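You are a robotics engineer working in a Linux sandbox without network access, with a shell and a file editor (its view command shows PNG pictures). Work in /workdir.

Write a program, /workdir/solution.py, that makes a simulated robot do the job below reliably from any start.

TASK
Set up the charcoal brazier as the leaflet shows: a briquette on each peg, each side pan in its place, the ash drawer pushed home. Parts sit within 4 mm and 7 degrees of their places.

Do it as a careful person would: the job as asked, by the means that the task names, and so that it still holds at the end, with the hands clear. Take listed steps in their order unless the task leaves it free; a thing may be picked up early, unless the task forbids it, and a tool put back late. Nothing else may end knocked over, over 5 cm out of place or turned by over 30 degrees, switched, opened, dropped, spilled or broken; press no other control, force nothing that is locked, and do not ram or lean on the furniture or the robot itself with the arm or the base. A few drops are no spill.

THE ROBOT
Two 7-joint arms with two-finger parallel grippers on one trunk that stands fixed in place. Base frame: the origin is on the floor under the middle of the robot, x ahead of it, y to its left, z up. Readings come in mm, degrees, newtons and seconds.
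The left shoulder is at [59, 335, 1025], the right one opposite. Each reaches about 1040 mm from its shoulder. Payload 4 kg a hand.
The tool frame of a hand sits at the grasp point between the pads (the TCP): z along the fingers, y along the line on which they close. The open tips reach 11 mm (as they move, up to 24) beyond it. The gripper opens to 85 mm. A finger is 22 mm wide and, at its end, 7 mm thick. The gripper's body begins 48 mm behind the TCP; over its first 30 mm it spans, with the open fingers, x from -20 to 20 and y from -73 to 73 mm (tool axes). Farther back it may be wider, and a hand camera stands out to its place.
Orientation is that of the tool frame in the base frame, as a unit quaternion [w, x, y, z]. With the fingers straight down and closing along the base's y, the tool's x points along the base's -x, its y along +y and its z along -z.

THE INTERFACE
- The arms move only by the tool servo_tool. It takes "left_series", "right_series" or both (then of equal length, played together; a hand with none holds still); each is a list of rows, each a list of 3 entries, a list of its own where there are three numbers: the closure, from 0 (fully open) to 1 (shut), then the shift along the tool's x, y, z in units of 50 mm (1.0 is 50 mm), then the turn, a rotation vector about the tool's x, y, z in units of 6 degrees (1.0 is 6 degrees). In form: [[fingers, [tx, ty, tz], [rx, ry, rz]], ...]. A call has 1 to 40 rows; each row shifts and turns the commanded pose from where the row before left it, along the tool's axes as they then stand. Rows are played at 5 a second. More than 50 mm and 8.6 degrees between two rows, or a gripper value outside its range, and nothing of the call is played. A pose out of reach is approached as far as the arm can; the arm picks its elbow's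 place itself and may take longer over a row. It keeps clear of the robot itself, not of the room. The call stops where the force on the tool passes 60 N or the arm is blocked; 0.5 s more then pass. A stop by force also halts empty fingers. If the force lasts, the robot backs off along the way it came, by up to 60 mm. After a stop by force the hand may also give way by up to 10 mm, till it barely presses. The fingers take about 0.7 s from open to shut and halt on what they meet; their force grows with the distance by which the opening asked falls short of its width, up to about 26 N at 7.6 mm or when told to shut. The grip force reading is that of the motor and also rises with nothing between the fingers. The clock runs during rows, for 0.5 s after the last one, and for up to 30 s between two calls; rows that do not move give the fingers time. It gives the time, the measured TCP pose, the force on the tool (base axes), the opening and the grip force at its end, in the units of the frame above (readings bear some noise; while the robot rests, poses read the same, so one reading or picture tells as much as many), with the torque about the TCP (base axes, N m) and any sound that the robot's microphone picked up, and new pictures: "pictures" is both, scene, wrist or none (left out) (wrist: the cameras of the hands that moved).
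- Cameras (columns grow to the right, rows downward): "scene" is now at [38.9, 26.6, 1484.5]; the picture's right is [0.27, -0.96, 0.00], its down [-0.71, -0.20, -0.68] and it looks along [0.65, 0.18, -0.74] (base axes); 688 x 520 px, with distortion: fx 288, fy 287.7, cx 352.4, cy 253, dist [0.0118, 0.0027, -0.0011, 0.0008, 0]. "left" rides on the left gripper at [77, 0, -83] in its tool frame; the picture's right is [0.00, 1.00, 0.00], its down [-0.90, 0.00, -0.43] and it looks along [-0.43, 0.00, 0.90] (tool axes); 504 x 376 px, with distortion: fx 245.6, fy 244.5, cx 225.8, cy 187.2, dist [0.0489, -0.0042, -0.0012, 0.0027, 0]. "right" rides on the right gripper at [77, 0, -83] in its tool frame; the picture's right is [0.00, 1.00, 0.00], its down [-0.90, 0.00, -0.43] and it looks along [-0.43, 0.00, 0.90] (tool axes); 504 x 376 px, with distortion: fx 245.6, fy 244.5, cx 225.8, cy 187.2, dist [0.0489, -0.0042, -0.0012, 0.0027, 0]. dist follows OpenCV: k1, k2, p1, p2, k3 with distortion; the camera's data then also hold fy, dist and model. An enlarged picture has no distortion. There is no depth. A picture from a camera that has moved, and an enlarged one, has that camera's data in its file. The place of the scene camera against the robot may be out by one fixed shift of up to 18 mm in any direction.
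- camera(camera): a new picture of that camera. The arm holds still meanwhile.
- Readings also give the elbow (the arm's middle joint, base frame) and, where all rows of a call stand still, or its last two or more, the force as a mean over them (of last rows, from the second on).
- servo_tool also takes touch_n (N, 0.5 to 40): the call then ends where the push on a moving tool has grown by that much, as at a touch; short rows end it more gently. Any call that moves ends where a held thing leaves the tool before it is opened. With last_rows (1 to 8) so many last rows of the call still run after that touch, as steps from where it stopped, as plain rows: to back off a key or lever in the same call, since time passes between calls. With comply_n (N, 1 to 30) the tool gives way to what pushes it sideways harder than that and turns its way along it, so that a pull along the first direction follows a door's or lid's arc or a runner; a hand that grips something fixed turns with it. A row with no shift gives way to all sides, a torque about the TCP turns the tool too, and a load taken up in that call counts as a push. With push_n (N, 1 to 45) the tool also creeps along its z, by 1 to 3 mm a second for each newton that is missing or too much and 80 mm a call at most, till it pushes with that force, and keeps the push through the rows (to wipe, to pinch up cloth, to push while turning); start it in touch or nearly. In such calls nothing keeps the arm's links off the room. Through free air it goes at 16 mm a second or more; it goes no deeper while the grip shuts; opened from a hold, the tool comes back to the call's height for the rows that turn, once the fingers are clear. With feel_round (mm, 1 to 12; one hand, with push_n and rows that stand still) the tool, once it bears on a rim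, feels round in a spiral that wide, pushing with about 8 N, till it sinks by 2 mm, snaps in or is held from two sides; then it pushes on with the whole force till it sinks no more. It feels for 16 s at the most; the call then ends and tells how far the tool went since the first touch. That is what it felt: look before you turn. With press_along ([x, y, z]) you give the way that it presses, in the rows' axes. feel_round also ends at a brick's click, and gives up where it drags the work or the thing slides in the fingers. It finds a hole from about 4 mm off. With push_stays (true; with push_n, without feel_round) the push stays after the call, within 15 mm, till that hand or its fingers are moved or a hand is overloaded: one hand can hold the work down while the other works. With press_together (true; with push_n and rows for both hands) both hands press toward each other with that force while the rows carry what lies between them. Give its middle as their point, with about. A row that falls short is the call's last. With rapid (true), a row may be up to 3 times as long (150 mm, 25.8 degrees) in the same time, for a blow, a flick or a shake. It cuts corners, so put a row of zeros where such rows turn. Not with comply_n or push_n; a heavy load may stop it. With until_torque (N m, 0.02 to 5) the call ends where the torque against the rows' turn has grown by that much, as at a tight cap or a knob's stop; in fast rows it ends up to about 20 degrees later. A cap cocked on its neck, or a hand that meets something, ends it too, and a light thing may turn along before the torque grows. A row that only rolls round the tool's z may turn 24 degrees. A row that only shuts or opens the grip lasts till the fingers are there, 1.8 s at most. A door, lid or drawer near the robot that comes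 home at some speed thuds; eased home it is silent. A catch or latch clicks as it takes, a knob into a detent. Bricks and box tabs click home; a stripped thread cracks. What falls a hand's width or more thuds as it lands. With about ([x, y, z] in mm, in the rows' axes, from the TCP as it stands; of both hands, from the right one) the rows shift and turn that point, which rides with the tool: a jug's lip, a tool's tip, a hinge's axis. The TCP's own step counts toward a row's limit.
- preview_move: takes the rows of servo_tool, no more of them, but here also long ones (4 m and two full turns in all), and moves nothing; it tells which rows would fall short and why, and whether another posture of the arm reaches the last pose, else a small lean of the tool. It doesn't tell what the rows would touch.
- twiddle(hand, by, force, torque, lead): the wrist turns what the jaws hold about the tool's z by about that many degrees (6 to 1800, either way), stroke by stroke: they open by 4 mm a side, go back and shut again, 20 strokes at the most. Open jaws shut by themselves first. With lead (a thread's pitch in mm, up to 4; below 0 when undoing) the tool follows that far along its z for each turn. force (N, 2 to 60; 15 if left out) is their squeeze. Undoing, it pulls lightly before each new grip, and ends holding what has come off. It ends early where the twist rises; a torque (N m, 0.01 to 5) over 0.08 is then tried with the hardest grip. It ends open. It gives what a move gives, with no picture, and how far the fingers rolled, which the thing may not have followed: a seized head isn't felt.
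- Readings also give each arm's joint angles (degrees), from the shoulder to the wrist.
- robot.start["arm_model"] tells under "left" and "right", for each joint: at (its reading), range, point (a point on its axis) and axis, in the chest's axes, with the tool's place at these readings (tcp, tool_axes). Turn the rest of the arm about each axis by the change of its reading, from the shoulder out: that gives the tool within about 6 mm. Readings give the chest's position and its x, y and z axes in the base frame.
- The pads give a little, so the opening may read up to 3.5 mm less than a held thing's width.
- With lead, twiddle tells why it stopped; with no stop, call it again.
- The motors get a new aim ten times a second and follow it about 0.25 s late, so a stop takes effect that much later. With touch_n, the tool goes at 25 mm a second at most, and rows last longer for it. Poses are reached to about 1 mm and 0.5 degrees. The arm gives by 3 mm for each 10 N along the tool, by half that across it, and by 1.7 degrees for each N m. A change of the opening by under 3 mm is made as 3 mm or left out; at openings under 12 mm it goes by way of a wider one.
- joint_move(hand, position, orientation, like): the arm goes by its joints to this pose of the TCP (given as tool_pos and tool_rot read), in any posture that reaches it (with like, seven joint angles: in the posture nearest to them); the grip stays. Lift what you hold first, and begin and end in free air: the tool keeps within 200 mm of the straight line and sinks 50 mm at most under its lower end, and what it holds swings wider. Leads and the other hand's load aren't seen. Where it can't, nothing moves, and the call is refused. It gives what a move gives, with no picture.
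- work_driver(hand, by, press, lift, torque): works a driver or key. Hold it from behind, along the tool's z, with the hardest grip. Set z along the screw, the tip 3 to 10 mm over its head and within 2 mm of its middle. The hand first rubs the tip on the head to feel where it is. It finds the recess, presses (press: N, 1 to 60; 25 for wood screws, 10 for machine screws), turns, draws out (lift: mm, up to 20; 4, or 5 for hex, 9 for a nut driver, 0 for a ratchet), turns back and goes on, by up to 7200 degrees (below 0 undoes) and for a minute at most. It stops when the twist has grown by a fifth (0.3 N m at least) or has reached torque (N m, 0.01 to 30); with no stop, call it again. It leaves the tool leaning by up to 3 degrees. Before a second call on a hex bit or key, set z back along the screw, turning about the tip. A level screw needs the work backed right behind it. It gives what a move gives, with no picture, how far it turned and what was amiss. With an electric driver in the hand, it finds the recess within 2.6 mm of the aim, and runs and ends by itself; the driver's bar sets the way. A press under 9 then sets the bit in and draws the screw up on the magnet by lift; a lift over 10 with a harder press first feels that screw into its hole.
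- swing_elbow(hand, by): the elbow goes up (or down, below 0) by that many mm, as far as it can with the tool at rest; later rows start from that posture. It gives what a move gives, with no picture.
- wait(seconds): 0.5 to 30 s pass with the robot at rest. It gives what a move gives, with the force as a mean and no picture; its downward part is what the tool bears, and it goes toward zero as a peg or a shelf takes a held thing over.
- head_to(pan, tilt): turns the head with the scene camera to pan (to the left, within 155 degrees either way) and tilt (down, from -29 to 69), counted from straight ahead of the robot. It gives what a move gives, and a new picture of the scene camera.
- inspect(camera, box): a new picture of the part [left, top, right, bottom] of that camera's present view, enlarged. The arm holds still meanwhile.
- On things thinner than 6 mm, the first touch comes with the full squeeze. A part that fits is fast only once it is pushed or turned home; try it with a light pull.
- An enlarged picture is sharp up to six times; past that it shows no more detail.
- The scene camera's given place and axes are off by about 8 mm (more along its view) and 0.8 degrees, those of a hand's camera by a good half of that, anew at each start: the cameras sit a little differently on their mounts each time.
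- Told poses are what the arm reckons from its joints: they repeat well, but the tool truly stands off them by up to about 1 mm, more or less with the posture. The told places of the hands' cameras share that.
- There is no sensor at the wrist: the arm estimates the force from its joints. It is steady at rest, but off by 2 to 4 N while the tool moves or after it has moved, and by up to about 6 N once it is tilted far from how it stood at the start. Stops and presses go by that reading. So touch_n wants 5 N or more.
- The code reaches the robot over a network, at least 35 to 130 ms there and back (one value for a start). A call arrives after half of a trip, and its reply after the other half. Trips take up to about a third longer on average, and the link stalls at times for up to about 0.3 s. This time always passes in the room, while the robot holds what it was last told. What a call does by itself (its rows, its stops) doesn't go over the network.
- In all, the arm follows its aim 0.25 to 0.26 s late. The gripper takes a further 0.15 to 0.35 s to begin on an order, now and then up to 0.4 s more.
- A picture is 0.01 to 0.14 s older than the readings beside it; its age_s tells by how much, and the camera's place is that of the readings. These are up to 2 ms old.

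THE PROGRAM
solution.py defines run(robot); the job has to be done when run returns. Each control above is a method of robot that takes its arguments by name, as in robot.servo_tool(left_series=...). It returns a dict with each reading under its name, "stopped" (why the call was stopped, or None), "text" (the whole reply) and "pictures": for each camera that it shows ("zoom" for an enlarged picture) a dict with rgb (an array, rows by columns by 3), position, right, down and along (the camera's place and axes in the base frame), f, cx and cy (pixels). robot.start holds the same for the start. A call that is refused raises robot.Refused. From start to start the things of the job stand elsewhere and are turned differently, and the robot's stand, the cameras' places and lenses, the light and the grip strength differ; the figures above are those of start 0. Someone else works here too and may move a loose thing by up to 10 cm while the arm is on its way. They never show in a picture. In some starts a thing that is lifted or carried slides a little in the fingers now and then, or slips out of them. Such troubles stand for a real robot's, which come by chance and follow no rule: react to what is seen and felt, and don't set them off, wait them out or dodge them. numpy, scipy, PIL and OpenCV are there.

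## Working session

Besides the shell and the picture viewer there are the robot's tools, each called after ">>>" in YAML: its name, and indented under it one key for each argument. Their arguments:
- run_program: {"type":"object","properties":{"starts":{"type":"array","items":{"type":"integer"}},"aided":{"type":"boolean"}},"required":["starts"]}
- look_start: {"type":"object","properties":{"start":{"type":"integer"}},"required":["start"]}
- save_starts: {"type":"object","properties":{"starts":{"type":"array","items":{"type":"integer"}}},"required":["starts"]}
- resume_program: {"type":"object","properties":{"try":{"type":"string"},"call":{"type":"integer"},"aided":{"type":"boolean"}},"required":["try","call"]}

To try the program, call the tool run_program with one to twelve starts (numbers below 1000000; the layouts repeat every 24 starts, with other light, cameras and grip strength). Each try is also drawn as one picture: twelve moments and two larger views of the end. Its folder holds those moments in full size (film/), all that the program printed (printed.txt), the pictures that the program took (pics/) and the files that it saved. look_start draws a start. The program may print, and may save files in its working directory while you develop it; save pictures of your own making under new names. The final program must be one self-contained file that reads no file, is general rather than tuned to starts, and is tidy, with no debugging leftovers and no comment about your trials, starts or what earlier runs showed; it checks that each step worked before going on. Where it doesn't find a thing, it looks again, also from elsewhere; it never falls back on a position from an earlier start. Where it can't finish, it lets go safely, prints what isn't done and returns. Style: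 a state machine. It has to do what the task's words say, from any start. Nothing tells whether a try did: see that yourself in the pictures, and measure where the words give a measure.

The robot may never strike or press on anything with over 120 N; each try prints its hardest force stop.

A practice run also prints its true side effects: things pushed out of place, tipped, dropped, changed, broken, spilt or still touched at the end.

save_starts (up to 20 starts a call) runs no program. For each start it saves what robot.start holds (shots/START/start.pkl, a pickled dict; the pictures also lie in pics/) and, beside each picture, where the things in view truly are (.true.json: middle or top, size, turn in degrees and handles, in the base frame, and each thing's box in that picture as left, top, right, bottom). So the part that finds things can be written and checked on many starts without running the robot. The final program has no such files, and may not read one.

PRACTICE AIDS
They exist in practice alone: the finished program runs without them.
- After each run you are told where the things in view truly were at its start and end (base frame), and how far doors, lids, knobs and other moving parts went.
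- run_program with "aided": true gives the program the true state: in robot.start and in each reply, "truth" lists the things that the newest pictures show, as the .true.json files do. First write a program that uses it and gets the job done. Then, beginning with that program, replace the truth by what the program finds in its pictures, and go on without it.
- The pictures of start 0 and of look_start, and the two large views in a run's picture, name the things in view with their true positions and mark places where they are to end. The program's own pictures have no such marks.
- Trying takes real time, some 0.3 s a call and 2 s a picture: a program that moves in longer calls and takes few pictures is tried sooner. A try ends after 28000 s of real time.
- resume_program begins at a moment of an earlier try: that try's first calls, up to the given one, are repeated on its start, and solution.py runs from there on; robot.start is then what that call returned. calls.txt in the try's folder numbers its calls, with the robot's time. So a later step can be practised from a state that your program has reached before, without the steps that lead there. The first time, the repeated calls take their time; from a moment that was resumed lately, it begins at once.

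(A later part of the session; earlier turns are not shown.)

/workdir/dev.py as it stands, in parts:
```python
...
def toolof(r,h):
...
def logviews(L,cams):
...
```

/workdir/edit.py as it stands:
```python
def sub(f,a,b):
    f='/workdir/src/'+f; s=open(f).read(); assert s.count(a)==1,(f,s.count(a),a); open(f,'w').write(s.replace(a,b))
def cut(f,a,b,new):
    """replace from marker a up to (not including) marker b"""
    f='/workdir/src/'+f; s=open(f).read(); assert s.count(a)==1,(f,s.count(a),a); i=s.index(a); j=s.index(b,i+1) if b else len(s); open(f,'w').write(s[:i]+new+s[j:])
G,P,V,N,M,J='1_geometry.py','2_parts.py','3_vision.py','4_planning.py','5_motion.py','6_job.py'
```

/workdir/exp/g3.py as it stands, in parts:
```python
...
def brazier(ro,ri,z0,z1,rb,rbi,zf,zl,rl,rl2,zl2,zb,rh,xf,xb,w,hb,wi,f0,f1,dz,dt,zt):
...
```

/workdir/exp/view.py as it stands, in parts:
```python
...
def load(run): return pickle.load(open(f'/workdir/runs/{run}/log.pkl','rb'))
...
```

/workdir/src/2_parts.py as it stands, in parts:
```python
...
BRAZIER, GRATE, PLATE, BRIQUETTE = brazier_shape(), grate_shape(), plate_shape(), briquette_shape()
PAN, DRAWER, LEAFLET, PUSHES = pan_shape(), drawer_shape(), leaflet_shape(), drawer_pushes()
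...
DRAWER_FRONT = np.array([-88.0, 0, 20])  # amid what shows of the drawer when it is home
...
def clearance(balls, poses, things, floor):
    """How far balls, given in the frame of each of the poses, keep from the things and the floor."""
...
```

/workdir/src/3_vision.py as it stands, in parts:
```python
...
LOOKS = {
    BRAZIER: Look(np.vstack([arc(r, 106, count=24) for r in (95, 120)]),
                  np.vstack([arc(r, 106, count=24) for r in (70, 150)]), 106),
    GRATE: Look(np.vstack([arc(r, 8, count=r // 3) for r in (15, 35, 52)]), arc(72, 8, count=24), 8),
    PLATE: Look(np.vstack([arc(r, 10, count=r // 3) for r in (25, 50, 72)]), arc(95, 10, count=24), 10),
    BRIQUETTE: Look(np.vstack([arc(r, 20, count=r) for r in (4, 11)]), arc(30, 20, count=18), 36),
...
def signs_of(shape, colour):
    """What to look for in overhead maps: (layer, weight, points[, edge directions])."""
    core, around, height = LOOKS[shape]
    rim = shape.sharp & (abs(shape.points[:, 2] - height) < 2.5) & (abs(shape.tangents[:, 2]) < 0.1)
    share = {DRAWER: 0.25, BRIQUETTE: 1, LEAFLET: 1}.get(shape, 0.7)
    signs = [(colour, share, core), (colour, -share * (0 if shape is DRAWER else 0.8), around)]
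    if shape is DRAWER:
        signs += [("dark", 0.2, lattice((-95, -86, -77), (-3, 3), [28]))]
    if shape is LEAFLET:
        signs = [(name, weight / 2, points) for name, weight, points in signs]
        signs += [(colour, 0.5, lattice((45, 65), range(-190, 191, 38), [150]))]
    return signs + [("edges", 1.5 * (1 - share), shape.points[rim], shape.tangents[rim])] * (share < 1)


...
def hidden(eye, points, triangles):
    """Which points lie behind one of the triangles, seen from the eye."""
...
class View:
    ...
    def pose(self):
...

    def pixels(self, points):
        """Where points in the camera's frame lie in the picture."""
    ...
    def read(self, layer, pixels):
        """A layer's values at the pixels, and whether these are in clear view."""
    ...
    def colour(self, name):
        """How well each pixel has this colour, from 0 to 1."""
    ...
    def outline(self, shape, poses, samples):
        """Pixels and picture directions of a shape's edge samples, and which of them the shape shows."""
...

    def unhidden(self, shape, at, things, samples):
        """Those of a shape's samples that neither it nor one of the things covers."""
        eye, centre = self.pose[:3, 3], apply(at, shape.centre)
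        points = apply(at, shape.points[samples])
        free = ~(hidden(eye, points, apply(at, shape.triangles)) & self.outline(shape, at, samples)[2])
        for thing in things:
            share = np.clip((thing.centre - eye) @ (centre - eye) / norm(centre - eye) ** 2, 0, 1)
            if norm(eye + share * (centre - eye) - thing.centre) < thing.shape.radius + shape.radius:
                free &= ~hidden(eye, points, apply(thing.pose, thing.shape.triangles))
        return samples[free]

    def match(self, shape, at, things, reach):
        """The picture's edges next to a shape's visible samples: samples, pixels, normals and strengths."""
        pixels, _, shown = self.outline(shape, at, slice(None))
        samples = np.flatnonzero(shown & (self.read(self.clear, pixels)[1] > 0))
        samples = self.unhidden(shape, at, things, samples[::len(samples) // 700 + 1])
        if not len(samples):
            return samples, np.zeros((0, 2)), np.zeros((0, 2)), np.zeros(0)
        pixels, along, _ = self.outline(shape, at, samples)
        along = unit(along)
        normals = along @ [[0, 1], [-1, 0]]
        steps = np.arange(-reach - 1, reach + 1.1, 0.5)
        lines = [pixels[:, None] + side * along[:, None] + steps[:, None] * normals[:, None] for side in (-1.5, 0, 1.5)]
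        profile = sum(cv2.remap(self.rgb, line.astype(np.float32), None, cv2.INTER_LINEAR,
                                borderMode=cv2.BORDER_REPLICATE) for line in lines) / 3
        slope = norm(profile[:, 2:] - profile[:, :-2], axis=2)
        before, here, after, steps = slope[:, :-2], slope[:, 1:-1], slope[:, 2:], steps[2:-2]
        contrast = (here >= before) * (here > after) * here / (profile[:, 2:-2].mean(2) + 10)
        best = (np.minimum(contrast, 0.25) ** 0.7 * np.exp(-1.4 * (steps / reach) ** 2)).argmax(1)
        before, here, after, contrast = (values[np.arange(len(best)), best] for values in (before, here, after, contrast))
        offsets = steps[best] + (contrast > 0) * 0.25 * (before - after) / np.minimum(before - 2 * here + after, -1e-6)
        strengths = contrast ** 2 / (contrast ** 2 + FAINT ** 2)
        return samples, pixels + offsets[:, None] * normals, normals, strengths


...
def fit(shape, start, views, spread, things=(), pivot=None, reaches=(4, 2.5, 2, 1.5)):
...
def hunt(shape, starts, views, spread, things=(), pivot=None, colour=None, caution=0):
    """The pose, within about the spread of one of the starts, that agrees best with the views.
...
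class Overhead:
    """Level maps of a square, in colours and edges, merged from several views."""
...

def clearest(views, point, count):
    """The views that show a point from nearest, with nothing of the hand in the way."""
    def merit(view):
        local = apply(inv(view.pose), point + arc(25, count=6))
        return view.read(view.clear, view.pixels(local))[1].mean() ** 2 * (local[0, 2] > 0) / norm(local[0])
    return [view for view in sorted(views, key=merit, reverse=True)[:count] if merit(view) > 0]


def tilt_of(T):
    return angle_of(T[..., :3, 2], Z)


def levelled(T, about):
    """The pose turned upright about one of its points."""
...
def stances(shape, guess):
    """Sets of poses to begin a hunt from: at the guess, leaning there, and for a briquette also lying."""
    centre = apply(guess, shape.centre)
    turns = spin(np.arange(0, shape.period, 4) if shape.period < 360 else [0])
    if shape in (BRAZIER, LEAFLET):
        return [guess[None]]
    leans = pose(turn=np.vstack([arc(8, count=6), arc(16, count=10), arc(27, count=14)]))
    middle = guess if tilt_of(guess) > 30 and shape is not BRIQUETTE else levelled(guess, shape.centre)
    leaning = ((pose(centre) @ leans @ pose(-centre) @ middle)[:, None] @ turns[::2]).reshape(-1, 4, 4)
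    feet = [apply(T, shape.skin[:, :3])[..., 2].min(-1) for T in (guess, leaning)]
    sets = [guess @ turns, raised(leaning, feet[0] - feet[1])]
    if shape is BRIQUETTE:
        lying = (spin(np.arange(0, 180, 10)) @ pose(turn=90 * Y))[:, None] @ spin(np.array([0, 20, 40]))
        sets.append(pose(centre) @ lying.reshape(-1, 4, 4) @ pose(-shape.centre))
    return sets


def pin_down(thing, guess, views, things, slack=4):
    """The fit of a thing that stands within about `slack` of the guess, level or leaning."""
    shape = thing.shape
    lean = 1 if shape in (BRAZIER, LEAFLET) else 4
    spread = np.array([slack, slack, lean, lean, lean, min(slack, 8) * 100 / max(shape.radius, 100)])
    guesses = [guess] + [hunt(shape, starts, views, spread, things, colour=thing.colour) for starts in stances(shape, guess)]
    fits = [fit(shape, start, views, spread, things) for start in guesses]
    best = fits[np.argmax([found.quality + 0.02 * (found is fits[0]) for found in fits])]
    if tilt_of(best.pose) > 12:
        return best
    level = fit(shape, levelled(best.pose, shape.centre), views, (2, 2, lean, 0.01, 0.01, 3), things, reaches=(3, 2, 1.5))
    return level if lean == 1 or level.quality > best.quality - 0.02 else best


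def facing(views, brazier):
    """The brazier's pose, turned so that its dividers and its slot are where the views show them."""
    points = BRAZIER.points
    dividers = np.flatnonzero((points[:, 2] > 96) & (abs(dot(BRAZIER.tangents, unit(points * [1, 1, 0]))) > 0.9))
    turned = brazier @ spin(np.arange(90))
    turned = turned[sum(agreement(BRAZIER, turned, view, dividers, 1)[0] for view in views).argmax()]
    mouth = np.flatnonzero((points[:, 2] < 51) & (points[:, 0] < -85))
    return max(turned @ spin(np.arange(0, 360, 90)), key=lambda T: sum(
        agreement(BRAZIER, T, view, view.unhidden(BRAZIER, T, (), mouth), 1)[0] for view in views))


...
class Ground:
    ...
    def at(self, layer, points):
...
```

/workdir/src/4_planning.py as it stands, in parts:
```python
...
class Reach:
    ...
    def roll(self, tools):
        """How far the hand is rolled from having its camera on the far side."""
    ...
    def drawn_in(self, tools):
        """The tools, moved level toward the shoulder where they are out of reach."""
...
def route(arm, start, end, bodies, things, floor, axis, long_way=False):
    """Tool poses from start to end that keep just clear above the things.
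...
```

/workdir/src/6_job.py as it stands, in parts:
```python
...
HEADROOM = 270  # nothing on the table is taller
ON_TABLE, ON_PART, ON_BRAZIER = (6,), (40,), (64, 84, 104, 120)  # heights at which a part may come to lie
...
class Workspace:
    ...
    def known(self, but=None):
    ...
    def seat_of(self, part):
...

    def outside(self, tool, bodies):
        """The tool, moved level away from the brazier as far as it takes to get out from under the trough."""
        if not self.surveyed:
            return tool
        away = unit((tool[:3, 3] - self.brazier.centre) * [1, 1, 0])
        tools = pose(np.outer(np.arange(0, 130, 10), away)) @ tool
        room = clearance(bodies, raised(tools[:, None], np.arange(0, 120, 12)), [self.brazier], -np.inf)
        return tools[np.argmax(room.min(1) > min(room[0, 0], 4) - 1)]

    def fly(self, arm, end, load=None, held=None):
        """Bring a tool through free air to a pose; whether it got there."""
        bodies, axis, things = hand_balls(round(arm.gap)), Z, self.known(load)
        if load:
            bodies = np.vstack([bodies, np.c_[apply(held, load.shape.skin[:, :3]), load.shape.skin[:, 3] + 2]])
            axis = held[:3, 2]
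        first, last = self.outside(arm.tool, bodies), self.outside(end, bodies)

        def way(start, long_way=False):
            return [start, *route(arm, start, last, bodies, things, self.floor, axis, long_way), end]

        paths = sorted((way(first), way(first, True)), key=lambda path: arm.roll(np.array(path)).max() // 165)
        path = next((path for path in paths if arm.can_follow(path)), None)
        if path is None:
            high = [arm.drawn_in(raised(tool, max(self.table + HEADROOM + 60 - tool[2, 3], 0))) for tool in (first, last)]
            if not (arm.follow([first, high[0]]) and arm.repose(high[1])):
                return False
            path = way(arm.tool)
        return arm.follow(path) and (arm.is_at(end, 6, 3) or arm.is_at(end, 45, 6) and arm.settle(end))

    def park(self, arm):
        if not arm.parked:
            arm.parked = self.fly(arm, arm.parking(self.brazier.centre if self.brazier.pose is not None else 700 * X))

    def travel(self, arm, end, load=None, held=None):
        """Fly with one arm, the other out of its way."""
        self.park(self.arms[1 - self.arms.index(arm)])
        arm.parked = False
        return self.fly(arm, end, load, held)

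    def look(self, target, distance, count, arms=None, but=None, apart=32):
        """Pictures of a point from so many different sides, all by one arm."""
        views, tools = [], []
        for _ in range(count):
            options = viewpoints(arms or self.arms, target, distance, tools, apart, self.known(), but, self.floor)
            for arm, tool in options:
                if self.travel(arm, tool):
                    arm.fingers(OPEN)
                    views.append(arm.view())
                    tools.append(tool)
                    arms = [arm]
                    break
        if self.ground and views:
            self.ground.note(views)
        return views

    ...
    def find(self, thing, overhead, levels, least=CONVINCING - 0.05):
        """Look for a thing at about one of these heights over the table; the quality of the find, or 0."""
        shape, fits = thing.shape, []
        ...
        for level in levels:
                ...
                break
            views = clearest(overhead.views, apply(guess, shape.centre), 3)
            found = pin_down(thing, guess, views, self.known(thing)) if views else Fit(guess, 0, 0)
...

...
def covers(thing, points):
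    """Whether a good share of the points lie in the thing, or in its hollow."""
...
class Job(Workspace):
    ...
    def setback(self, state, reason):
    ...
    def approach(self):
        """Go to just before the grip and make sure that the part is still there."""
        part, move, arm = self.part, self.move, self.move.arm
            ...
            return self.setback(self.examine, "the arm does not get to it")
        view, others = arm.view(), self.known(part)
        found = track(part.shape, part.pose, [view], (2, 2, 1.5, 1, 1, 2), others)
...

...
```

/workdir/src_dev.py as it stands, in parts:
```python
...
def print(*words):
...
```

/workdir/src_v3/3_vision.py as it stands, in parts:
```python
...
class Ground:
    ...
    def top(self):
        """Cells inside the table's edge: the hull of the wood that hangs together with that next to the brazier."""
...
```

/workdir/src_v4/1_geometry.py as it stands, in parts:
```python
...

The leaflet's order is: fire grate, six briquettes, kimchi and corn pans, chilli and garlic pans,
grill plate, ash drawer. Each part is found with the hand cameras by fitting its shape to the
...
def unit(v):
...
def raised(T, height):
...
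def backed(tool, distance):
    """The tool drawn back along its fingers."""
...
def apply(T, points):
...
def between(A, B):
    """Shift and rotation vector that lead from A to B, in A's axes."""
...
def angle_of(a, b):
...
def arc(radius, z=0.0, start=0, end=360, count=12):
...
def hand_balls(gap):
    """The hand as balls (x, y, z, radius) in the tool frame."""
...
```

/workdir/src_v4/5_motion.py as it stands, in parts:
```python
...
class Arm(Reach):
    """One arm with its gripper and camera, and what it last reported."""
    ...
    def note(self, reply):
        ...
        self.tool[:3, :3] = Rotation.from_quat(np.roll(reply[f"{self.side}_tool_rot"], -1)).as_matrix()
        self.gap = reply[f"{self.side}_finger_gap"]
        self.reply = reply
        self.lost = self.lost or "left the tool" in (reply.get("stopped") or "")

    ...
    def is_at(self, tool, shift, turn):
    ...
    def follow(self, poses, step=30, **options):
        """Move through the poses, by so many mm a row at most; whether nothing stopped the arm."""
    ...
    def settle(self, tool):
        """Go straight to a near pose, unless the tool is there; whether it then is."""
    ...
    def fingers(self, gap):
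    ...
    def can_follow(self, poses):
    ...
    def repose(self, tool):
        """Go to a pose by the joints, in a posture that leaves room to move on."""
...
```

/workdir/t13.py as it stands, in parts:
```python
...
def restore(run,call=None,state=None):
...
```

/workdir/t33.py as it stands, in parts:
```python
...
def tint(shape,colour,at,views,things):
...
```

```bash
cd /workdir && cat > t34.py <<'EOF'
from dev import *
def fk(start,side,q):
    m=start['arm_model'][side]; T=pose(start['chest position'])
    for a,b,p,ax in zip(q,m['at'],np.array(m['point']),np.array(m['axis'])): T=T@pose(p,(a-b)*ax)@pose(-p)
    E=pose(m['tcp']); E[:3,:3]=np.transpose(m['tool_axes']); return T@E
np.set_printoptions(precision=0)
for run in sorted(glob.glob('runs/01[2-6]*')):
    try: L=pickle.load(open(run+'/log.pkl','rb'))
    except Exception: continue
    last=None
    for i,(n,kw,r) in enumerate(L):
        if n=='joint_move':
            s=kw['hand']; q0=np.array(last[s+'_joint angles']); q1=np.array(kw['like'])
            P=np.array([fk(L[0][2],s,q0+(q1-q0)*t)[:3,3] for t in np.linspace(0,1,21)]); d=unit(P[-1]-P[0]); off=P-P[0]; t=np.clip(off@d,0,norm(P[-1]-P[0])); dev=norm(off-t[:,None]*d,axis=1).max()
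            print(run[9:],i,q0,'->',q1,'got',np.array(r[s+'_joint angles'])-q1 if isinstance(r,dict) else 'REFUSED',f"dev {dev:.0f} zmin {P[:,2].min():.0f} gap {last[s+'_finger_gap']:.0f}",f"t {r['t']-last['t']:.0f}" if isinstance(r,dict) else '')
        if isinstance(r,dict) and 'left_tool_pos' in r: last=r
print(between(fk(L[0][2],'right',last['right_joint angles']),toolof(last,'right')))
EOF
python3 t34.py | sed 's/\. */ /g; s/\[ */[/g' | cut -c1-170
```

```text
start40 304 [-143 51 -86 92 2 82 -92 ] -> [-80 5 0 111 -45 64 100 ] got [1 -0 2 0 -0 0 -0 ] dev 72 zmin 1007 gap 37 t 10
start43 384 [168 -41 139 52 34 105 -138 ] -> [39 37 0 70 41 100 -99 ] got [1 -0 2 0 -1 -1 1 ] dev 305 zmin 1070 gap 85 t 10
start43 432 [23 15 -2 101 34 94 -88 ] -> [-102 5 -0 114 142 -87 -3 ] got [7 -0 8 0 -0 -0 0 ] dev 369 zmin 1064 gap 85 t 12
start54 333 [-114 -56 -77 82 -72 79 -70 ] -> [-61 9 -0 86 -0 85 -0 ] got [-0 0 -0 -0 -0 -0 1 ] dev 207 zmin 1072 gap 85 t 5
start54 345 [12 62 61 53 92 -74 -176 ] -> [11 58 -0 20 23 68 -37 ] got [-1 0 -3 -0 2 0 -0 ] dev 201 zmin 952 gap 44 t 10
start76 125 [18 39 -51 72 -114 -91 146 ] -> [-11 43 0 39 -9 87 40 ] got [0 0 1 -0 -1 0 1 ] dev 383 zmin 1070 gap 85 t 10
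start76 333 [-23 64 -95 48 -126 -83 175 ] -> [-23 54 -0 32 -44 96 45 ] got [0 -0 1 0 -1 0 1 ] dev 345 zmin 1066 gap 85 t 14
start76 425 [175 -51 109 54 65 85 -76 ] -> [29 42 -0 46 24 77 2 ] got [-0 -0 0 0 -0 -0 0 ] dev 493 zmin 1070 gap 85 t 9
start76 725 [35 57 51 22 164 -100 173 ] -> [-15 6 0 105 -33 52 29 ] got [1 -0 1 -0 -0 0 0 ] dev 414 zmin 1062 gap 85 t 11
start87 543 [108 36 76 95 161 -36 109 ] -> [-61 9 -0 86 -0 85 0 ] got [2 -0 3 0 -0 -0 1 ] dev 461 zmin 1071 gap 85 t 13
start100 227 [-34 74 -87 34 16 118 92 ] -> [5 41 -0 50 -26 74 -118 ] got [0 0 1 -0 -1 0 0 ] dev 74 zmin 1022 gap 37 t 13
start100 445 [23 61 84 61 93 -88 -176 ] -> [24 45 -0 38 10 77 -56 ] got [-0 -0 0 0 -0 -0 0 ] dev 316 zmin 996 gap 85 t 12
start100 803 [148 -12 118 108 40 35 -118 ] -> [40 39 -0 55 31 72 -109 ] got [1 0 2 -0 -1 0 1 ] dev 209 zmin 1069 gap 85 t 6
start100 1087 [175 -47 116 60 68 88 -139 ] -> [27 55 0 20 28 101 -18 ] got [1 -0 3 1 -2 -1 1 ] dev 520 zmin 1069 gap 85 t 10
start104 339 [175 -46 109 60 -123 -96 101 ] -> [36 44 0 44 31 98 1 ] got [0 -0 2 0 -1 -0 1 ] dev 819 zmin 1069 gap 85 t 14
start111 222 [162 -48 106 58 49 87 -7 ] -> [27 40 0 49 24 83 64 ] got [-0 -0 0 1 -0 -0 0 ] dev 421 zmin 1069 gap 85 t 7
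start111 350 [175 -62 96 58 76 100 -144 ] -> [36 48 0 35 28 98 -29 ] got [0 -0 1 -0 -1 -0 0 ] dev 484 zmin 989 gap 85 t 9
start114 358 [49 54 90 115 92 -82 -176 ] -> [8 38 -0 47 -0 95 -58 ] got [-1 0 -1 -0 1 0 -0 ] dev 285 zmin 916 gap 44 t 10
start123 275 [-159 -42 -127 58 -59 101 45 ] -> [-59 9 0 86 -0 85 0 ] got [-0 -0 -0 0 0 -0 0 ] dev 188 zmin 1073 gap 85 t 6
start124 472 [7 58 30 22 116 -115 -88 ] -> [53 57 -0 20 25 76 -44 ] got REFUSED dev 394 zmin 1070 gap 43 
start128 402 [41 44 88 84 105 -102 -175 ] -> [44 38 -0 49 5 81 -75 ] got [-0 0 -0 -0 0 0 0 ] dev 366 zmin 1071 gap 85 t 12
start128 518 [37 68 79 22 153 -77 127 ] -> [18 54 0 40 -50 57 70 ] got REFUSED dev 269 zmin 1033 gap 44 
start128 550 [26 63 67 22 137 -68 160 ] -> [-4 49 0 44 -45 91 94 ] got REFUSED dev 313 zmin 1002 gap 43 
start128 576 [32 63 68 19 152 -81 135 ] -> [20 60 -0 20 -35 71 52 ] got REFUSED dev 329 zmin 1059 gap 43 
start128 605 [35 64 71 21 153 -83 132 ] -> [22 52 -0 38 -33 58 50 ] got REFUSED dev 314 zmin 1053 gap 43 
start128 635 [37 68 77 19 154 -78 127 ] -> [19 47 0 54 -51 45 69 ] got REFUSED dev 265 zmin 1031 gap 43 
start128 666 [21 60 58 18 139 -79 170 ] -> [0 35 0 64 -36 74 83 ] got REFUSED dev 345 zmin 1050 gap 43 
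start128 695 [25 60 54 16 152 -86 148 ] -> [23 57 0 20 -26 78 47 ] got REFUSED dev 385 zmin 1071 gap 43 
start128 804 [33 68 102 22 114 -81 147 ] -> [-36 9 0 86 0 85 0 ] got [3 0 4 -0 -1 0 1 ] dev 535 zmin 1075 gap 0 t 12
[0 0 -0 -0 -0 0 ]
```

```bash
cd /workdir && cat > e.py <<'EOF'
from edit import *
cut(V,'''    def unhidden(self, shape, at, things, samples):''','''    def match(self''','''    def unblocked(self, points, things):
        """Which of the points none of the things covers."""
        eye, centre, free = self.pose[:3, 3], points.mean(0), np.ones(len(points), bool)
        radius = norm(points - centre, axis=1).max()
        for thing in things:
            share = np.clip((thing.centre - eye) @ (centre - eye) / norm(centre - eye) ** 2, 0, 1)
            if norm(eye + share * (centre - eye) - thing.centre) < thing.shape.radius + radius:
                free &= ~hidden(eye, points, apply(thing.pose, thing.shape.triangles))
        return free

    def unhidden(self, shape, at, things, samples):
        """Those of a shape's samples that neither it nor one of the things covers."""
        if not len(samples):
            return samples
        points = apply(at, shape.points[samples])
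        behind = hidden(self.pose[:3, 3], points, apply(at, shape.triangles)) & self.outline(shape, at, samples)[2]
        return samples[self.unblocked(points, things) & ~behind]

''')
cut(V,'''def clearest(views, point, count):''','''def tilt_of(T):''','''def clearest(views, point, things, count):
    """The views that show a point from nearest, with neither the hand nor the things in the way."""
    def merit(view):
        ring = point + arc(20, count=6)
        local = apply(inv(view.pose), ring)
        clear = view.read(view.clear, view.pixels(local))[1] * (0.3 + view.unblocked(ring, things))
        return clear.mean() ** 2 * (local[0, 2] > 0) / norm(local[0])
    return [view for view in sorted(views, key=merit, reverse=True)[:count] if merit(view) > 0]


''')
cut(V,'''def pin_down(thing, guess, views, things, slack=4):''','''def facing(''','''def tint(thing, at, views, things):
    """The share of a thing's top that has its colour, as far as the views show that top."""
    core, coloured, shown = apply(at, LOOKS[thing.shape].core), 1, 1
    for view in views:
        if angle_of(view.pose[:3, 3] - core.mean(0), at[:3, 2]) < 75:
            values, clear = view.read(view.colour(thing.colour), view.pixels(apply(inv(view.pose), core)))
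            clear = clear * view.unblocked(core, things)
            coloured, shown = coloured + values @ clear, shown + clear.sum()
    return coloured / shown


def pin_down(thing, guess, views, things):
    """The fit of a thing that stands within a few mm of the guess, level or leaning."""
    shape = thing.shape
    lean = 1 if shape is LEAFLET else 4
    spread = np.array([4, 4, lean, lean, lean, 400 / max(shape.radius, 100)])
    hunted = [hunt(shape, starts, views, spread, things, colour=thing.colour) for starts in stances(shape, guess)]
    fits = [fit(shape, start, views, spread, things) for start in [guess] + hunted]
    best = fits[np.argmax([found.quality + 0.02 * (found is fits[0]) for found in fits])]
    if tilt_of(best.pose) < 12:
        upright = levelled(best.pose, shape.centre)
        level = fit(shape, upright, views, (2, 2, lean, 0.01, 0.01, 3), things, reaches=(3, 2, 1.5))
        best = level if shape is LEAFLET or level.quality > best.quality - 0.02 else best
    if shape is PAN:  # the empty trough has much the same edges
        return best._replace(quality=best.quality * min(tint(thing, best.pose, views, things) / 0.45, 1))
    return best


''')
sub(V,'''    if shape in (BRAZIER, LEAFLET):
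        return [guess[None]]''','''    if shape is LEAFLET:
        return [guess[None]]''')
sub(J,'clearest(overhead.views, apply(guess, shape.centre), 3)','clearest(overhead.views, apply(guess, shape.centre), [self.brazier], 3)')
EOF
python3 e.py; grep -n "pin_down(" src/*.py; cat > t35.py <<'EOF'
"""quality of fits to empty seats"""
from t13 import *
from multiprocessing import Pool
def one(run):
    try: job,L,S,cams=restore(run,0,'choose')
    except Exception: return ''
    V=logviews(L[:S['call']+1],cams); out=run[4:]
    for vs in (V[:6],V[-7:]):
      out+=' |'
      for p in (job.grate,job.parts[7],job.parts[10],job.plate,job.drawer):
        g=job.seat_of(p); c=apply(g,p.shape.centre if p is not job.drawer else DRAWER_FRONT)
        f=pin_down(p,g,clearest(vs,c,[job.brazier],3),job.known(p)); out+=f' {p.name[:4]} {f.quality:.2f}'
    return out
print('\n'.join(Pool(2,maxtasksperchild=1).map(one,[r[5:] for r in sorted(glob.glob('runs/01[36]*'))],1)))
EOF
time python3 t35.py
```

```text
src/3_vision.py:436:def pin_down(thing, guess, views, things):
src/6_job.py:158:            found = pin_down(thing, guess, views, self.known(thing)) if views else Fit(guess, 0, 0)
src/6_job.py:328:        found = pin_down(part, part.pose, self.views, self.known(part))
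start48 | fire 0.29 kimc 0.17 garl 0.01 gril 0.22 ash  0.32 | fire 0.29 kimc 0.13 garl 0.01 gril 0.20 ash  0.25
start50 | fire 0.30 kimc 0.22 garl 0.01 gril 0.16 ash  0.34 | fire 0.25 kimc 0.11 garl 0.01 gril 0.22 ash  0.23

start53 | fire 0.29 kimc 0.10 garl 0.01 gril 0.21 ash  0.38 | fire 0.26 kimc 0.12 garl 0.01 gril 0.20 ash  0.32
start54 | fire 0.28 kimc 0.14 garl 0.01 gril 0.18 ash  0.36 | fire 0.28 kimc 0.06 garl 0.04 gril 0.20 ash  0.32

start58 | fire 0.24 kimc 0.15 garl 0.01 gril 0.16 ash  0.42 | fire 0.27 kimc 0.15 garl 0.01 gril 0.18 ash  0.36
start60 | fire 0.26 kimc 0.12 garl 0.01 gril 0.17 ash  0.32 | fire 0.25 kimc 0.25 garl 0.01 gril 0.15 ash  0.32
start121 | fire 0.27 kimc 0.12 garl 0.01 gril 0.25 ash  0.34 | fire 0.19 kimc 0.11 garl 0.01 gril 0.25 ash  0.22
start123 | fire 0.25 kimc 0.10 garl 0.01 gril 0.15 ash  0.40 | fire 0.28 kimc 0.18 garl 0.01 gril 0.09 ash  0.34
start124 | fire 0.30 kimc 0.20 garl 0.01 gril 0.19 ash  0.33 | fire 0.26 kimc 0.13 garl 0.01 gril 0.19 ash  0.27
start128 | fire 0.26 kimc 0.34 garl 0.01 gril 0.16 ash  0.40 | fire 0.25 kimc 0.12 garl 0.01 gril 0.07 ash  0.33
start131 | fire 0.24 kimc 0.08 garl 0.01 gril 0.18 ash  0.34 | fire 0.26 kimc 0.09 garl 0.01 gril 0.17 ash  0.35
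start133 | fire 0.29 kimc 0.07 garl 0.01 gril 0.23 ash  0.42 | fire 0.20 kimc 0.10 garl 0.01 gril 0.22 ash  0.21
real	2m35.335s
user	4m48.449s
sys	0m17.826s
```

```bash
cd /workdir && cat > t36.py <<'EOF'
"""survey finds, replayed"""
from t13 import *
import dev
from multiprocessing import Pool
def one(run):
    try: job,L,S,cams=restore(run,0,'measure')
    except Exception: return None
    V=logviews(L[:S['call']+1],cams); TT=[t for n,kw,r in L[:S['call']+1] if isinstance(r,dict) for t in r.get('truth') or []]; out=[]; fits={}
    for p in job.parts+[job.leaflet]: p.pose=None
    def error(p,at):
        key=p.name[:5] if p.shape is not PLATE else 'domed'; c=apply(at,p.shape.centre)
        return min([norm(c-t['centre']) for t in TT if key in t['name']]+[999])
    def say(*w):
        p=[t for t in [job.leaflet]+job.parts if t.name==w[1]][0]
        if p is not job.leaflet: fits.setdefault(p.name,[]).append((w[2],w[3].quality,error(p,w[3].pose)))
    dev.say=say; t0=time.time()
    O=Overhead(V,job.brazier.centre,720,4,job.brazier.pose); job.find(job.leaflet,O,(0,))
    for p in job.parts[::-1]:
        if not job.find(p,O,ON_TABLE): out.append('MISSING '+p.name)
        elif error(p,p.pose)>10: out.append(f'WRONG {p.name} {error(p,p.pose):.0f}')
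    g=' '.join(f'{s}/{q:.2f}/{e:.0f}' for s,q,e in fits.get('garlic pan',[])[:3])
    return f"{run[4:]} {'noleaflet' if job.leaflet.pose is None else ''} garlic {g} | drawer {fits['ash drawer'][0][0]}/{fits['ash drawer'][0][1]:.2f}/{fits['ash drawer'][0][2]:.0f} n{len(fits['ash drawer'])} {out} {time.time()-t0:.0f}s"
runs=[r[5:] for p in sys.argv[1:] for r in sorted(glob.glob('runs/'+p))]
print('\n'.join(filter(None,Pool(2,maxtasksperchild=1).map(one,runs,1))))
EOF
time python3 t36.py '01[2-6]*'
```

```text
start31  garlic 0.75/0.62/4 | drawer 1.12/0.66/3 n1 [] 33s
start33  garlic 0.71/0.66/3 | drawer 1.05/0.67/2 n1 [] 33s
start38  garlic 0.9/0.64/3 | drawer 1.04/0.64/4 n1 [] 33s
start40  garlic 0.87/0.60/3 | drawer 1.04/0.64/1 n1 [] 32s
start43  garlic 0.73/0.69/11 | drawer 1.1/0.62/2 n1 ['WRONG garlic pan 11'] 41s
start44  garlic 0.78/0.68/3 | drawer 1.08/0.66/2 n1 [] 31s
start48  garlic 0.88/0.63/5 | drawer 1.09/0.67/3 n1 [] 33s
start50  garlic 0.74/0.63/2 | drawer 1.13/0.61/4 n1 [] 33s
start53  garlic 0.89/0.57/4 0.57/0.67/755 0.51/0.42/764 | drawer 1.16/0.56/5 n10 [] 46s
start54  garlic 0.87/0.63/3 | drawer 1.07/0.65/3 n1 [] 36s
start58  garlic 0.79/0.64/4 | drawer 1.07/0.63/2 n1 [] 33s
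start60  garlic 0.69/0.64/5 0.58/0.46/605 | drawer 1.11/0.65/4 n1 [] 33s
start76  garlic 0.9/0.64/4 | drawer 1.18/0.68/1 n1 [] 35s
start80  garlic 0.86/0.62/7 | drawer 1.14/0.66/3 n1 [] 34s
start87  garlic 0.81/0.62/3 | drawer 1.08/0.70/2 n1 [] 33s
start90  garlic 0.76/0.61/8 | drawer 1.06/0.63/4 n1 [] 33s
start100  garlic 0.89/0.64/2 | drawer 1.18/0.61/2 n1 [] 35s
start104  garlic 0.91/0.66/8 | drawer 1.14/0.63/6 n1 [] 34s
start111  garlic 0.81/0.62/4 | drawer 1.13/0.67/3 n1 [] 35s
start114  garlic 0.76/0.66/4 | drawer 1.13/0.62/1 n1 [] 35s
start121  garlic 0.81/0.54/6 0.47/0.17/746 0.47/0.17/735 | drawer 1.08/0.61/2 n1 [] 33s
start123  garlic 0.75/0.56/5 | drawer 1.15/0.59/3 n1 [] 33s
start124  garlic 0.9/0.64/3 | drawer 1.18/0.63/1 n1 [] 36s
start128  garlic 0.88/0.64/2 | drawer 1.16/0.57/2 n10 [] 44s
start131  garlic 0.77/0.53/4 0.57/0.13/801 0.56/0.04/802 | drawer 1.1/0.66/3 n1 [] 34s
start133  garlic 0.75/0.53/9 0.53/0.40/729 0.51/0.00/635 | drawer 1.05/0.59/2 n1 [] 32s
real	7m49.074s
user	14m47.938s
sys	0m31.317s
```

```bash
cd /workdir && cat > e.py <<'EOF'
from edit import *
sub(M,'''        self.gap = reply[f"{self.side}_finger_gap"]
''','''        self.gap = reply[f"{self.side}_finger_gap"]
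        self.wound = abs(reply[f"{self.side}_joint angles"][4]) > 100  # the wrist has gone round toward its stop
''')
cut(J,'''    def outside(self, tool, bodies):''','''    def look(self''','''    def outside(self, tool, bodies):
        """The tool, moved level away from the brazier as far as it takes to get out from under the trough."""
        if not self.surveyed:
            return tool
        away = unit((tool[:3, 3] - self.brazier.centre) * [1, 1, 0])
        tools = pose(np.outer(np.arange(0, 130, 10), away)) @ tool
        room = clearance(bodies, raised(tools[:, None], np.arange(0, 120, 12)), [self.brazier], -np.inf)
        return tools[np.argmax(room.min(1) > min(room[0, 0], 4) - 1)]

    def way(self, arm, start, end, load=None, held=None):
        """Tool poses that lead through free air from start to end, and whether the arm can follow them."""
        bodies, axis, things = hand_balls(round(arm.gap)), Z, self.known(load)
        if load:
            bodies = np.vstack([bodies, np.c_[apply(held, load.shape.skin[:, :3]), load.shape.skin[:, 3] + 2]])
            axis = held[:3, 2]
        first, last = self.outside(start, bodies), self.outside(end, bodies)
        paths = [[first, *route(arm, first, last, bodies, things, self.floor, axis, long_way), end]
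                 for long_way in (False, True)]
        paths.sort(key=lambda path: arm.roll(np.array(path)).max() // 165)
        return next(((path, True) for path in paths if arm.can_follow(path)), (paths[0], False))

    def parking(self, arm):
        return arm.parking(self.brazier.centre if self.brazier.pose is not None else 700 * X)

    def fly(self, arm, end, load=None, held=None, afresh=False):
        """Bring a tool through free air to a pose; whether it got there.

        Where its posture calls for that, or `afresh`, the arm takes a new one high over the table.
        """
        path, free = self.way(arm, arm.tool, end, load, held)
        if afresh or not free or arm.wound and not load:
            up, over = (arm.drawn_in(raised(tool, max(self.table + HEADROOM + 90 - tool[2, 3], 0)))
                        for tool in (path[0], end))
            if not (arm.follow([path[0], up]) and (arm.repose(over) or not load and arm.repose(self.parking(arm)))):
                return False
            path, _ = self.way(arm, arm.tool, end, load, held)
        return arm.follow(path) and (arm.is_at(end, 6, 3) or arm.is_at(end, 45, 6) and arm.settle(end))

    def park(self, arm):
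        if not arm.parked:
            arm.parked = self.fly(arm, self.parking(arm))

    def travel(self, arm, end, load=None, held=None, afresh=False):
        """Fly with one arm, the other out of its way."""
        self.park(self.arms[1 - self.arms.index(arm)])
        arm.parked = False
        return self.fly(arm, end, load, held, afresh)

''')
cut(J,'''        """Go to just before the grip and make sure that the part is still there."""''','''        view, others = arm.view(), self.known(part)''','''        """Go to just before the grip, in a posture fit for the carry, and make sure that the part is still there."""
        part, move, arm = self.part, self.move, self.move.arm
        tool = part.pose @ move.grip
        arm.fingers(move.opening)
        arrived = self.travel(arm, backed(tool, 30))
        carry = raised(tool, move.lift), move.goal.entry @ move.grip, part, inv(move.grip)
        if arrived and (arm.wound or not self.way(arm, *carry)[1]):
            say("   afresh", arm.wound)
            arrived = self.travel(arm, backed(tool, 30), afresh=True)
        if not (arrived and arm.follow([backed(tool, 22)], 8)):
            self.banned.append((arm, move.grip))
            return self.setback(self.examine, "the arm does not get to it")
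''')
EOF
python3 e.py; python3 build.py; grep -n "can_follow" -A9 src/5_motion.py | head -14
```

```text
1939 lines
84:    def can_follow(self, poses):
85-        some = [self.tool, *poses[:-1][::len(poses) // 30 + 1], poses[-1]]
86-        rows = rows_along(some, self.closure, np.inf, np.inf)
87-        try:
88-            reply = self.robot.preview_move(**{f"{self.side}_series": rows})
89-        except self.robot.Refused:
90-            return False
91-        return "fall short" not in reply["text"]
92-
93-    def repose(self, tool):
```

>>> run_program:
  starts: [128,131,135,137,141,142]
  aided: true

```text
start 128: the program ran to its end; ended at 1246 s after 604 calls; force stops 0; side effects: none; picture: runs/017_start128/film.png
truly, at the start (base frame, mm): charcoal brazier middle [677.0, 164.0, 794.0], turned -86.0 degrees; ash drawer middle [593.0, 500.0, 765.0], turned -90.0 degrees; fire grate middle [720.0, 382.0, 770.0], turned -90.0 degrees; charcoal briquette middle [570.0, -220.0, 766.0], turned -90.0 degrees; charcoal briquette middle [542.0, -303.0, 763.0], turned 158.0 degrees; charcoal briquette middle [617.0, -267.0, 766.0], turned 0.0 degrees; charcoal briquette middle [738.0, -250.0, 766.0], turned -154.0 degrees; charcoal briquette middle [915.0, -15.0, 758.0], turned -134.0 degrees; charcoal briquette middle [935.0, -313.0, 758.0], turned -152.0 degrees; corn side pan middle [740.0, -90.0, 766.0], turned -90.0 degrees; kimchi side pan middle [584.0, -90.0, 766.0], turned -90.0 degrees; garlic side pan middle [929.0, -199.0, 763.0], turned -17.0 degrees; chilli side pan middle [662.0, -90.0, 766.0], turned -90.0 degrees; domed grill plate middle [810.0, 627.0, 771.0], turned 123.0 degrees
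truly, at the end (base frame, mm): charcoal brazier middle [677.0, 164.0, 794.0], turned -86.0 degrees; ash drawer middle [674.0, 217.0, 770.0], turned -86.0 degrees; corn side pan middle [585.0, 157.0, 843.0], turned -87.0 degrees; kimchi side pan middle [685.0, 70.0, 843.0], turned 4.0 degrees; garlic side pan middle [771.0, 170.0, 843.0], turned 92.0 degrees; chilli side pan middle [673.0, 258.0, 843.0], turned -176.0 degrees; domed grill plate middle [679.0, 163.0, 866.0], turned 19.0 degrees
[522] servo_tool stopped in row 7 (left hand): the held thing left the tool; the commanded pose is now the measured one
[523] grill plate: it slipped out of the fingers
[604] The brazier is set up.
calls 605 cpu 150

start 131: the program ran to its end; ended at 1239 s after 607 calls; force stops 0; side effects: none; picture: runs/017_start131/film.png
truly, at the start (base frame, mm): charcoal brazier middle [715.0, 160.0, 794.0], turned -95.0 degrees; ash drawer middle [564.0, 489.0, 765.0], turned -101.0 degrees; fire grate middle [721.0, 411.0, 770.0], turned -88.0 degrees; charcoal briquette middle [559.0, -253.0, 766.0], turned -160.0 degrees; charcoal briquette middle [637.0, -280.0, 766.0], turned -76.0 degrees; charcoal briquette middle [660.0, -228.0, 766.0], turned -92.0 degrees; charcoal briquette middle [716.0, -278.0, 766.0], turned 93.0 degrees; charcoal briquette middle [791.0, -243.0, 766.0], turned 135.0 degrees; charcoal briquette middle [805.0, -308.0, 763.0], turned 18.0 degrees; corn side pan middle [743.0, -100.0, 766.0], turned -87.0 degrees; kimchi side pan middle [587.0, -108.0, 766.0], turned -87.0 degrees; garlic side pan middle [821.0, -96.0, 766.0], turned -87.0 degrees; chilli side pan middle [665.0, -104.0, 766.0], turned -87.0 degrees;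 domed grill plate middle [786.0, 602.0, 772.0], turned -176.0 degrees; pan board middle [714.0, -156.0, 744.0], turned -87.0 degrees
truly, at the end (base frame, mm): charcoal brazier middle [715.0, 160.0, 794.0], turned -95.0 degrees; ash drawer middle [720.0, 213.0, 770.0], turned -95.0 degrees; corn side pan middle [622.0, 167.0, 843.0], turned -95.0 degrees; kimchi side pan middle [707.0, 67.0, 843.0], turned -4.0 degrees; garlic side pan middle [809.0, 152.0, 843.0], turned 84.0 degrees; chilli side pan middle [723.0, 252.0, 843.0], turned 175.0 degrees; domed grill plate middle [716.0, 159.0, 866.0], turned 115.0 degrees
[165] servo_tool stopped in row 4 (right hand): the held thing left the tool; the commanded pose is now the measured one
[166] briquette 5: it slipped out of the fingers
[607] The brazier is set up.
calls 608 cpu 136

start 135: the program ran to its end; ended at 1169 s after 572 calls; force stops 0; side effects: none; picture: runs/017_start135/film.png
truly, at the start (base frame, mm): charcoal brazier middle [704.0, 167.0, 794.0], turned -92.0 degrees; ash drawer middle [617.0, 550.0, 765.0], turned -99.0 degrees; fire grate middle [724.0, 413.0, 770.0], turned -99.0 degrees; charcoal briquette middle [574.0, -247.0, 766.0], turned -86.0 degrees; charcoal briquette middle [659.0, -256.0, 766.0], turned -165.0 degrees; charcoal briquette middle [538.0, -306.0, 764.0], turned 136.0 degrees; charcoal briquette middle [737.0, -297.0, 766.0], turned -153.0 degrees; charcoal briquette middle [751.0, -222.0, 766.0], turned -74.0 degrees; charcoal briquette middle [824.0, -251.0, 766.0], turned -86.0 degrees; corn side pan middle [734.0, -105.0, 766.0], turned -86.0 degrees; kimchi side pan middle [579.0, -116.0, 766.0], turned -86.0 degrees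; garlic side pan middle [877.0, -90.0, 764.0], turned 82.0 degrees; chilli side pan middle [657.0, -111.0, 766.0], turned -86.0 degrees; domed grill plate middle [817.0, 546.0, 772.0], turned -99.0 degrees
truly, at the end (base frame, mm): charcoal brazier middle [704.0, 167.0, 794.0], turned -92.0 degrees; ash drawer middle [707.0, 221.0, 770.0], turned -92.0 degrees; corn side pan middle [612.0, 171.0, 843.0], turned -93.0 degrees; kimchi side pan middle [701.0, 73.0, 843.0], turned -2.0 degrees; garlic side pan middle [796.0, 163.0, 843.0], turned 88.0 degrees; chilli side pan middle [709.0, 262.0, 843.0], turned 177.0 degrees; domed grill plate middle [703.0, 166.0, 866.0], turned -167.0 degrees
[506] grill plate: it caught on the way in
[510] grill plate: it caught on the way in
[515] grill plate: it caught on the way in
[572] The brazier is set up.
calls 573 cpu 127

start 137: the program ran to its end; ended at 1189 s after 602 calls; force stops 0; side effects: none; picture: runs/017_start137/film.png
truly, at the start (base frame, mm): charcoal brazier middle [653.0, -423.0, 794.0], turned -137.0 degrees; ash drawer middle [871.0, -67.0, 765.0], turned -143.0 degrees; fire grate middle [853.0, -240.0, 770.0], turned -143.0 degrees; charcoal briquette middle [281.0, -607.0, 766.0], turned -134.0 degrees; charcoal briquette middle [311.0, -688.0, 766.0], turned -106.0 degrees; charcoal briquette middle [368.0, -755.0, 766.0], turned -101.0 degrees; charcoal briquette middle [408.0, -818.0, 766.0], turned 57.0 degrees; charcoal briquette middle [695.0, -714.0, 758.0], turned -46.0 degrees; corn side pan middle [494.0, -633.0, 766.0], turned -134.0 degrees; kimchi side pan middle [382.0, -524.0, 766.0], turned -134.0 degrees; garlic side pan middle [550.0,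 -687.0, 766.0], turned -134.0 degrees; chilli side pan middle [438.0, -578.0, 766.0], turned -134.0 degrees; domed grill plate middle [1012.0, -209.0, 772.0], turned -143.0 degrees; pan board middle [432.0, -650.0, 744.0], turned -134.0 degrees
truly, at the end (base frame, mm): charcoal brazier middle [653.0, -423.0, 794.0], turned -137.0 degrees; ash drawer middle [692.0, -386.0, 770.0], turned -137.0 degrees; fire grate middle [654.0, -423.0, 818.0], turned 163.0 degrees; charcoal briquette middle [694.0, -436.0, 822.0], turned -47.0 degrees; corn side pan middle [591.0, -353.0, 843.0], turned -137.0 degrees; kimchi side pan middle [586.0, -488.0, 843.0], turned -47.0 degrees; garlic side pan middle [717.0, -491.0, 843.0], turned 44.0 degrees; chilli side pan middle [722.0, -359.0, 843.0], turned 132.0 degrees; domed grill plate middle [654.0, -422.0, 866.0], turned 133.0 degrees
[188] briquette 4: it has moved
[195] briquette 4: not where it was
[239] joint_move None
[536] servo_tool stopped in row 11 (right hand): the held thing left the tool; the commanded pose is now the measured one
[537] ash drawer: it slipped out of the fingers
[571] ash drawer: it caught on the way in
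[574] ash drawer: it caught on the way in
[602] The brazier is set up.
calls 603 cpu 132

start 141: the program ran to its end; ended at 1194 s after 613 calls; force stops 0; side effects: none; picture: runs/017_start141/film.png
truly, at the start (base frame, mm): charcoal brazier middle [655.0, -425.0, 794.0], turned -137.0 degrees; ash drawer middle [823.0, -99.0, 765.0], turned -133.0 degrees; fire grate middle [835.0, -272.0, 770.0], turned -133.0 degrees; charcoal briquette middle [283.0, -594.0, 766.0], turned -135.0 degrees; charcoal briquette middle [357.0, -682.0, 766.0], turned 173.0 degrees; charcoal briquette middle [210.0, -607.0, 762.0], turned 74.0 degrees; charcoal briquette middle [337.0, -760.0, 764.0], turned -50.0 degrees; charcoal briquette middle [536.0, -925.0, 758.0], turned 81.0 degrees; charcoal briquette middle [382.0, -808.0, 763.0], turned -57.0 degrees; corn side pan middle [495.0, -622.0, 766.0], turned -135.0 degrees; kimchi side pan middle [385.0, -512.0, 766.0], turned -135.0 degrees; garlic side pan middle [588.0, -743.0, 764.0], turned -149.0 degrees; chilli side pan middle [440.0, -567.0, 766.0], turned -135.0 degrees; domed grill plate middle [1040.0, -188.0, 772.0], turned 115.0 degrees; pan board middle [434.0, -638.0, 744.0], turned -135.0 degrees
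truly, at the end (base frame, mm): charcoal brazier middle [655.0, -425.0, 794.0], turned -137.0 degrees; ash drawer middle [695.0, -389.0, 770.0], turned -137.0 degrees; corn side pan middle [593.0, -357.0, 843.0], turned -138.0 degrees; kimchi side pan middle [586.0, -489.0, 843.0], turned -47.0 degrees; garlic side pan middle [719.0, -493.0, 843.0], turned 43.0 degrees; chilli side pan middle [724.0, -361.0, 843.0], turned 132.0 degrees; domed grill plate middle [655.0, -425.0, 866.0], turned 42.0 degrees
[169] briquette 3: it caught on the way in
[191] joint_move None
[266] briquette 2: it caught on the way in
[270] briquette 2: it caught on the way in
[274] briquette 2: it caught on the way in
[278] briquette 2: it caught on the way in
[282] briquette 2: it caught on the way in
[286] briquette 2: it caught on the way in
[290] briquette 2: it caught on the way in
[290] briquette 2: it does not go in
[341] briquette 1: it has moved
[348] briquette 1: not where it was
[521] servo_tool stopped in row 4 (right hand): the arm was blocked; the commanded pose is now the measured one
[557] ash drawer: it caught on the way in
[560] ash drawer: it caught on the way in
[590] joint_move None
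[613] The brazier is set up.
calls 614 cpu 125

start 142: the program ran to its end; ended at 1020 s after 524 calls; force stops 0; side effects: none; picture: runs/017_start142/film.png
truly, at the start (base frame, mm): charcoal brazier middle [423.0, 650.0, 794.0], turned -48.0 degrees; ash drawer middle [91.0, 858.0, 765.0], turned -47.0 degrees; fire grate middle [264.0, 858.0, 770.0], turned -47.0 degrees; charcoal briquette middle [643.0, 298.0, 766.0], turned 88.0 degrees; charcoal briquette middle [732.0, 302.0, 763.0], turned -129.0 degrees; charcoal briquette middle [672.0, 361.0, 766.0], turned -23.0 degrees; charcoal briquette middle [610.0, 245.0, 766.0], turned 81.0 degrees; charcoal briquette middle [731.0, 400.0, 766.0], turned -176.0 degrees; charcoal briquette middle [909.0, 478.0, 758.0], turned -127.0 degrees; corn side pan middle [622.0, 495.0, 766.0], turned -45.0 degrees; kimchi side pan middle [512.0, 385.0, 766.0], turned -45.0 degrees; garlic side pan middle [733.0, 600.0, 764.0], turned -25.0 degrees; chilli side pan middle [567.0, 440.0, 766.0], turned -45.0 degrees; domed grill plate middle [225.0, 1081.0, 772.0], turned 129.0 degrees; pan board middle [639.0, 433.0, 744.0], turned -45.0 degrees
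truly, at the end (base frame, mm): charcoal brazier middle [423.0, 650.0, 794.0], turned -48.0 degrees; ash drawer middle [387.0, 690.0, 770.0], turned -48.0 degrees; corn side pan middle [354.0, 587.0, 843.0], turned -48.0 degrees; kimchi side pan middle [486.0, 580.0, 843.0], turned 42.0 degrees; garlic side pan middle [494.0, 712.0, 843.0], turned 132.0 degrees; chilli side pan middle [361.0, 720.0, 843.0], turned -137.0 degrees; domed grill plate middle [422.0, 648.0, 866.0], turned 86.0 degrees; grate board middle [199.0, 910.0, 744.0], turned -47.0 degrees
[467] servo_tool stopped in row 10 (left hand): the held thing left the tool; the commanded pose is now the measured one
[468] ash drawer: it slipped out of the fingers
[524] The brazier is set up.
calls 525 cpu 123
```

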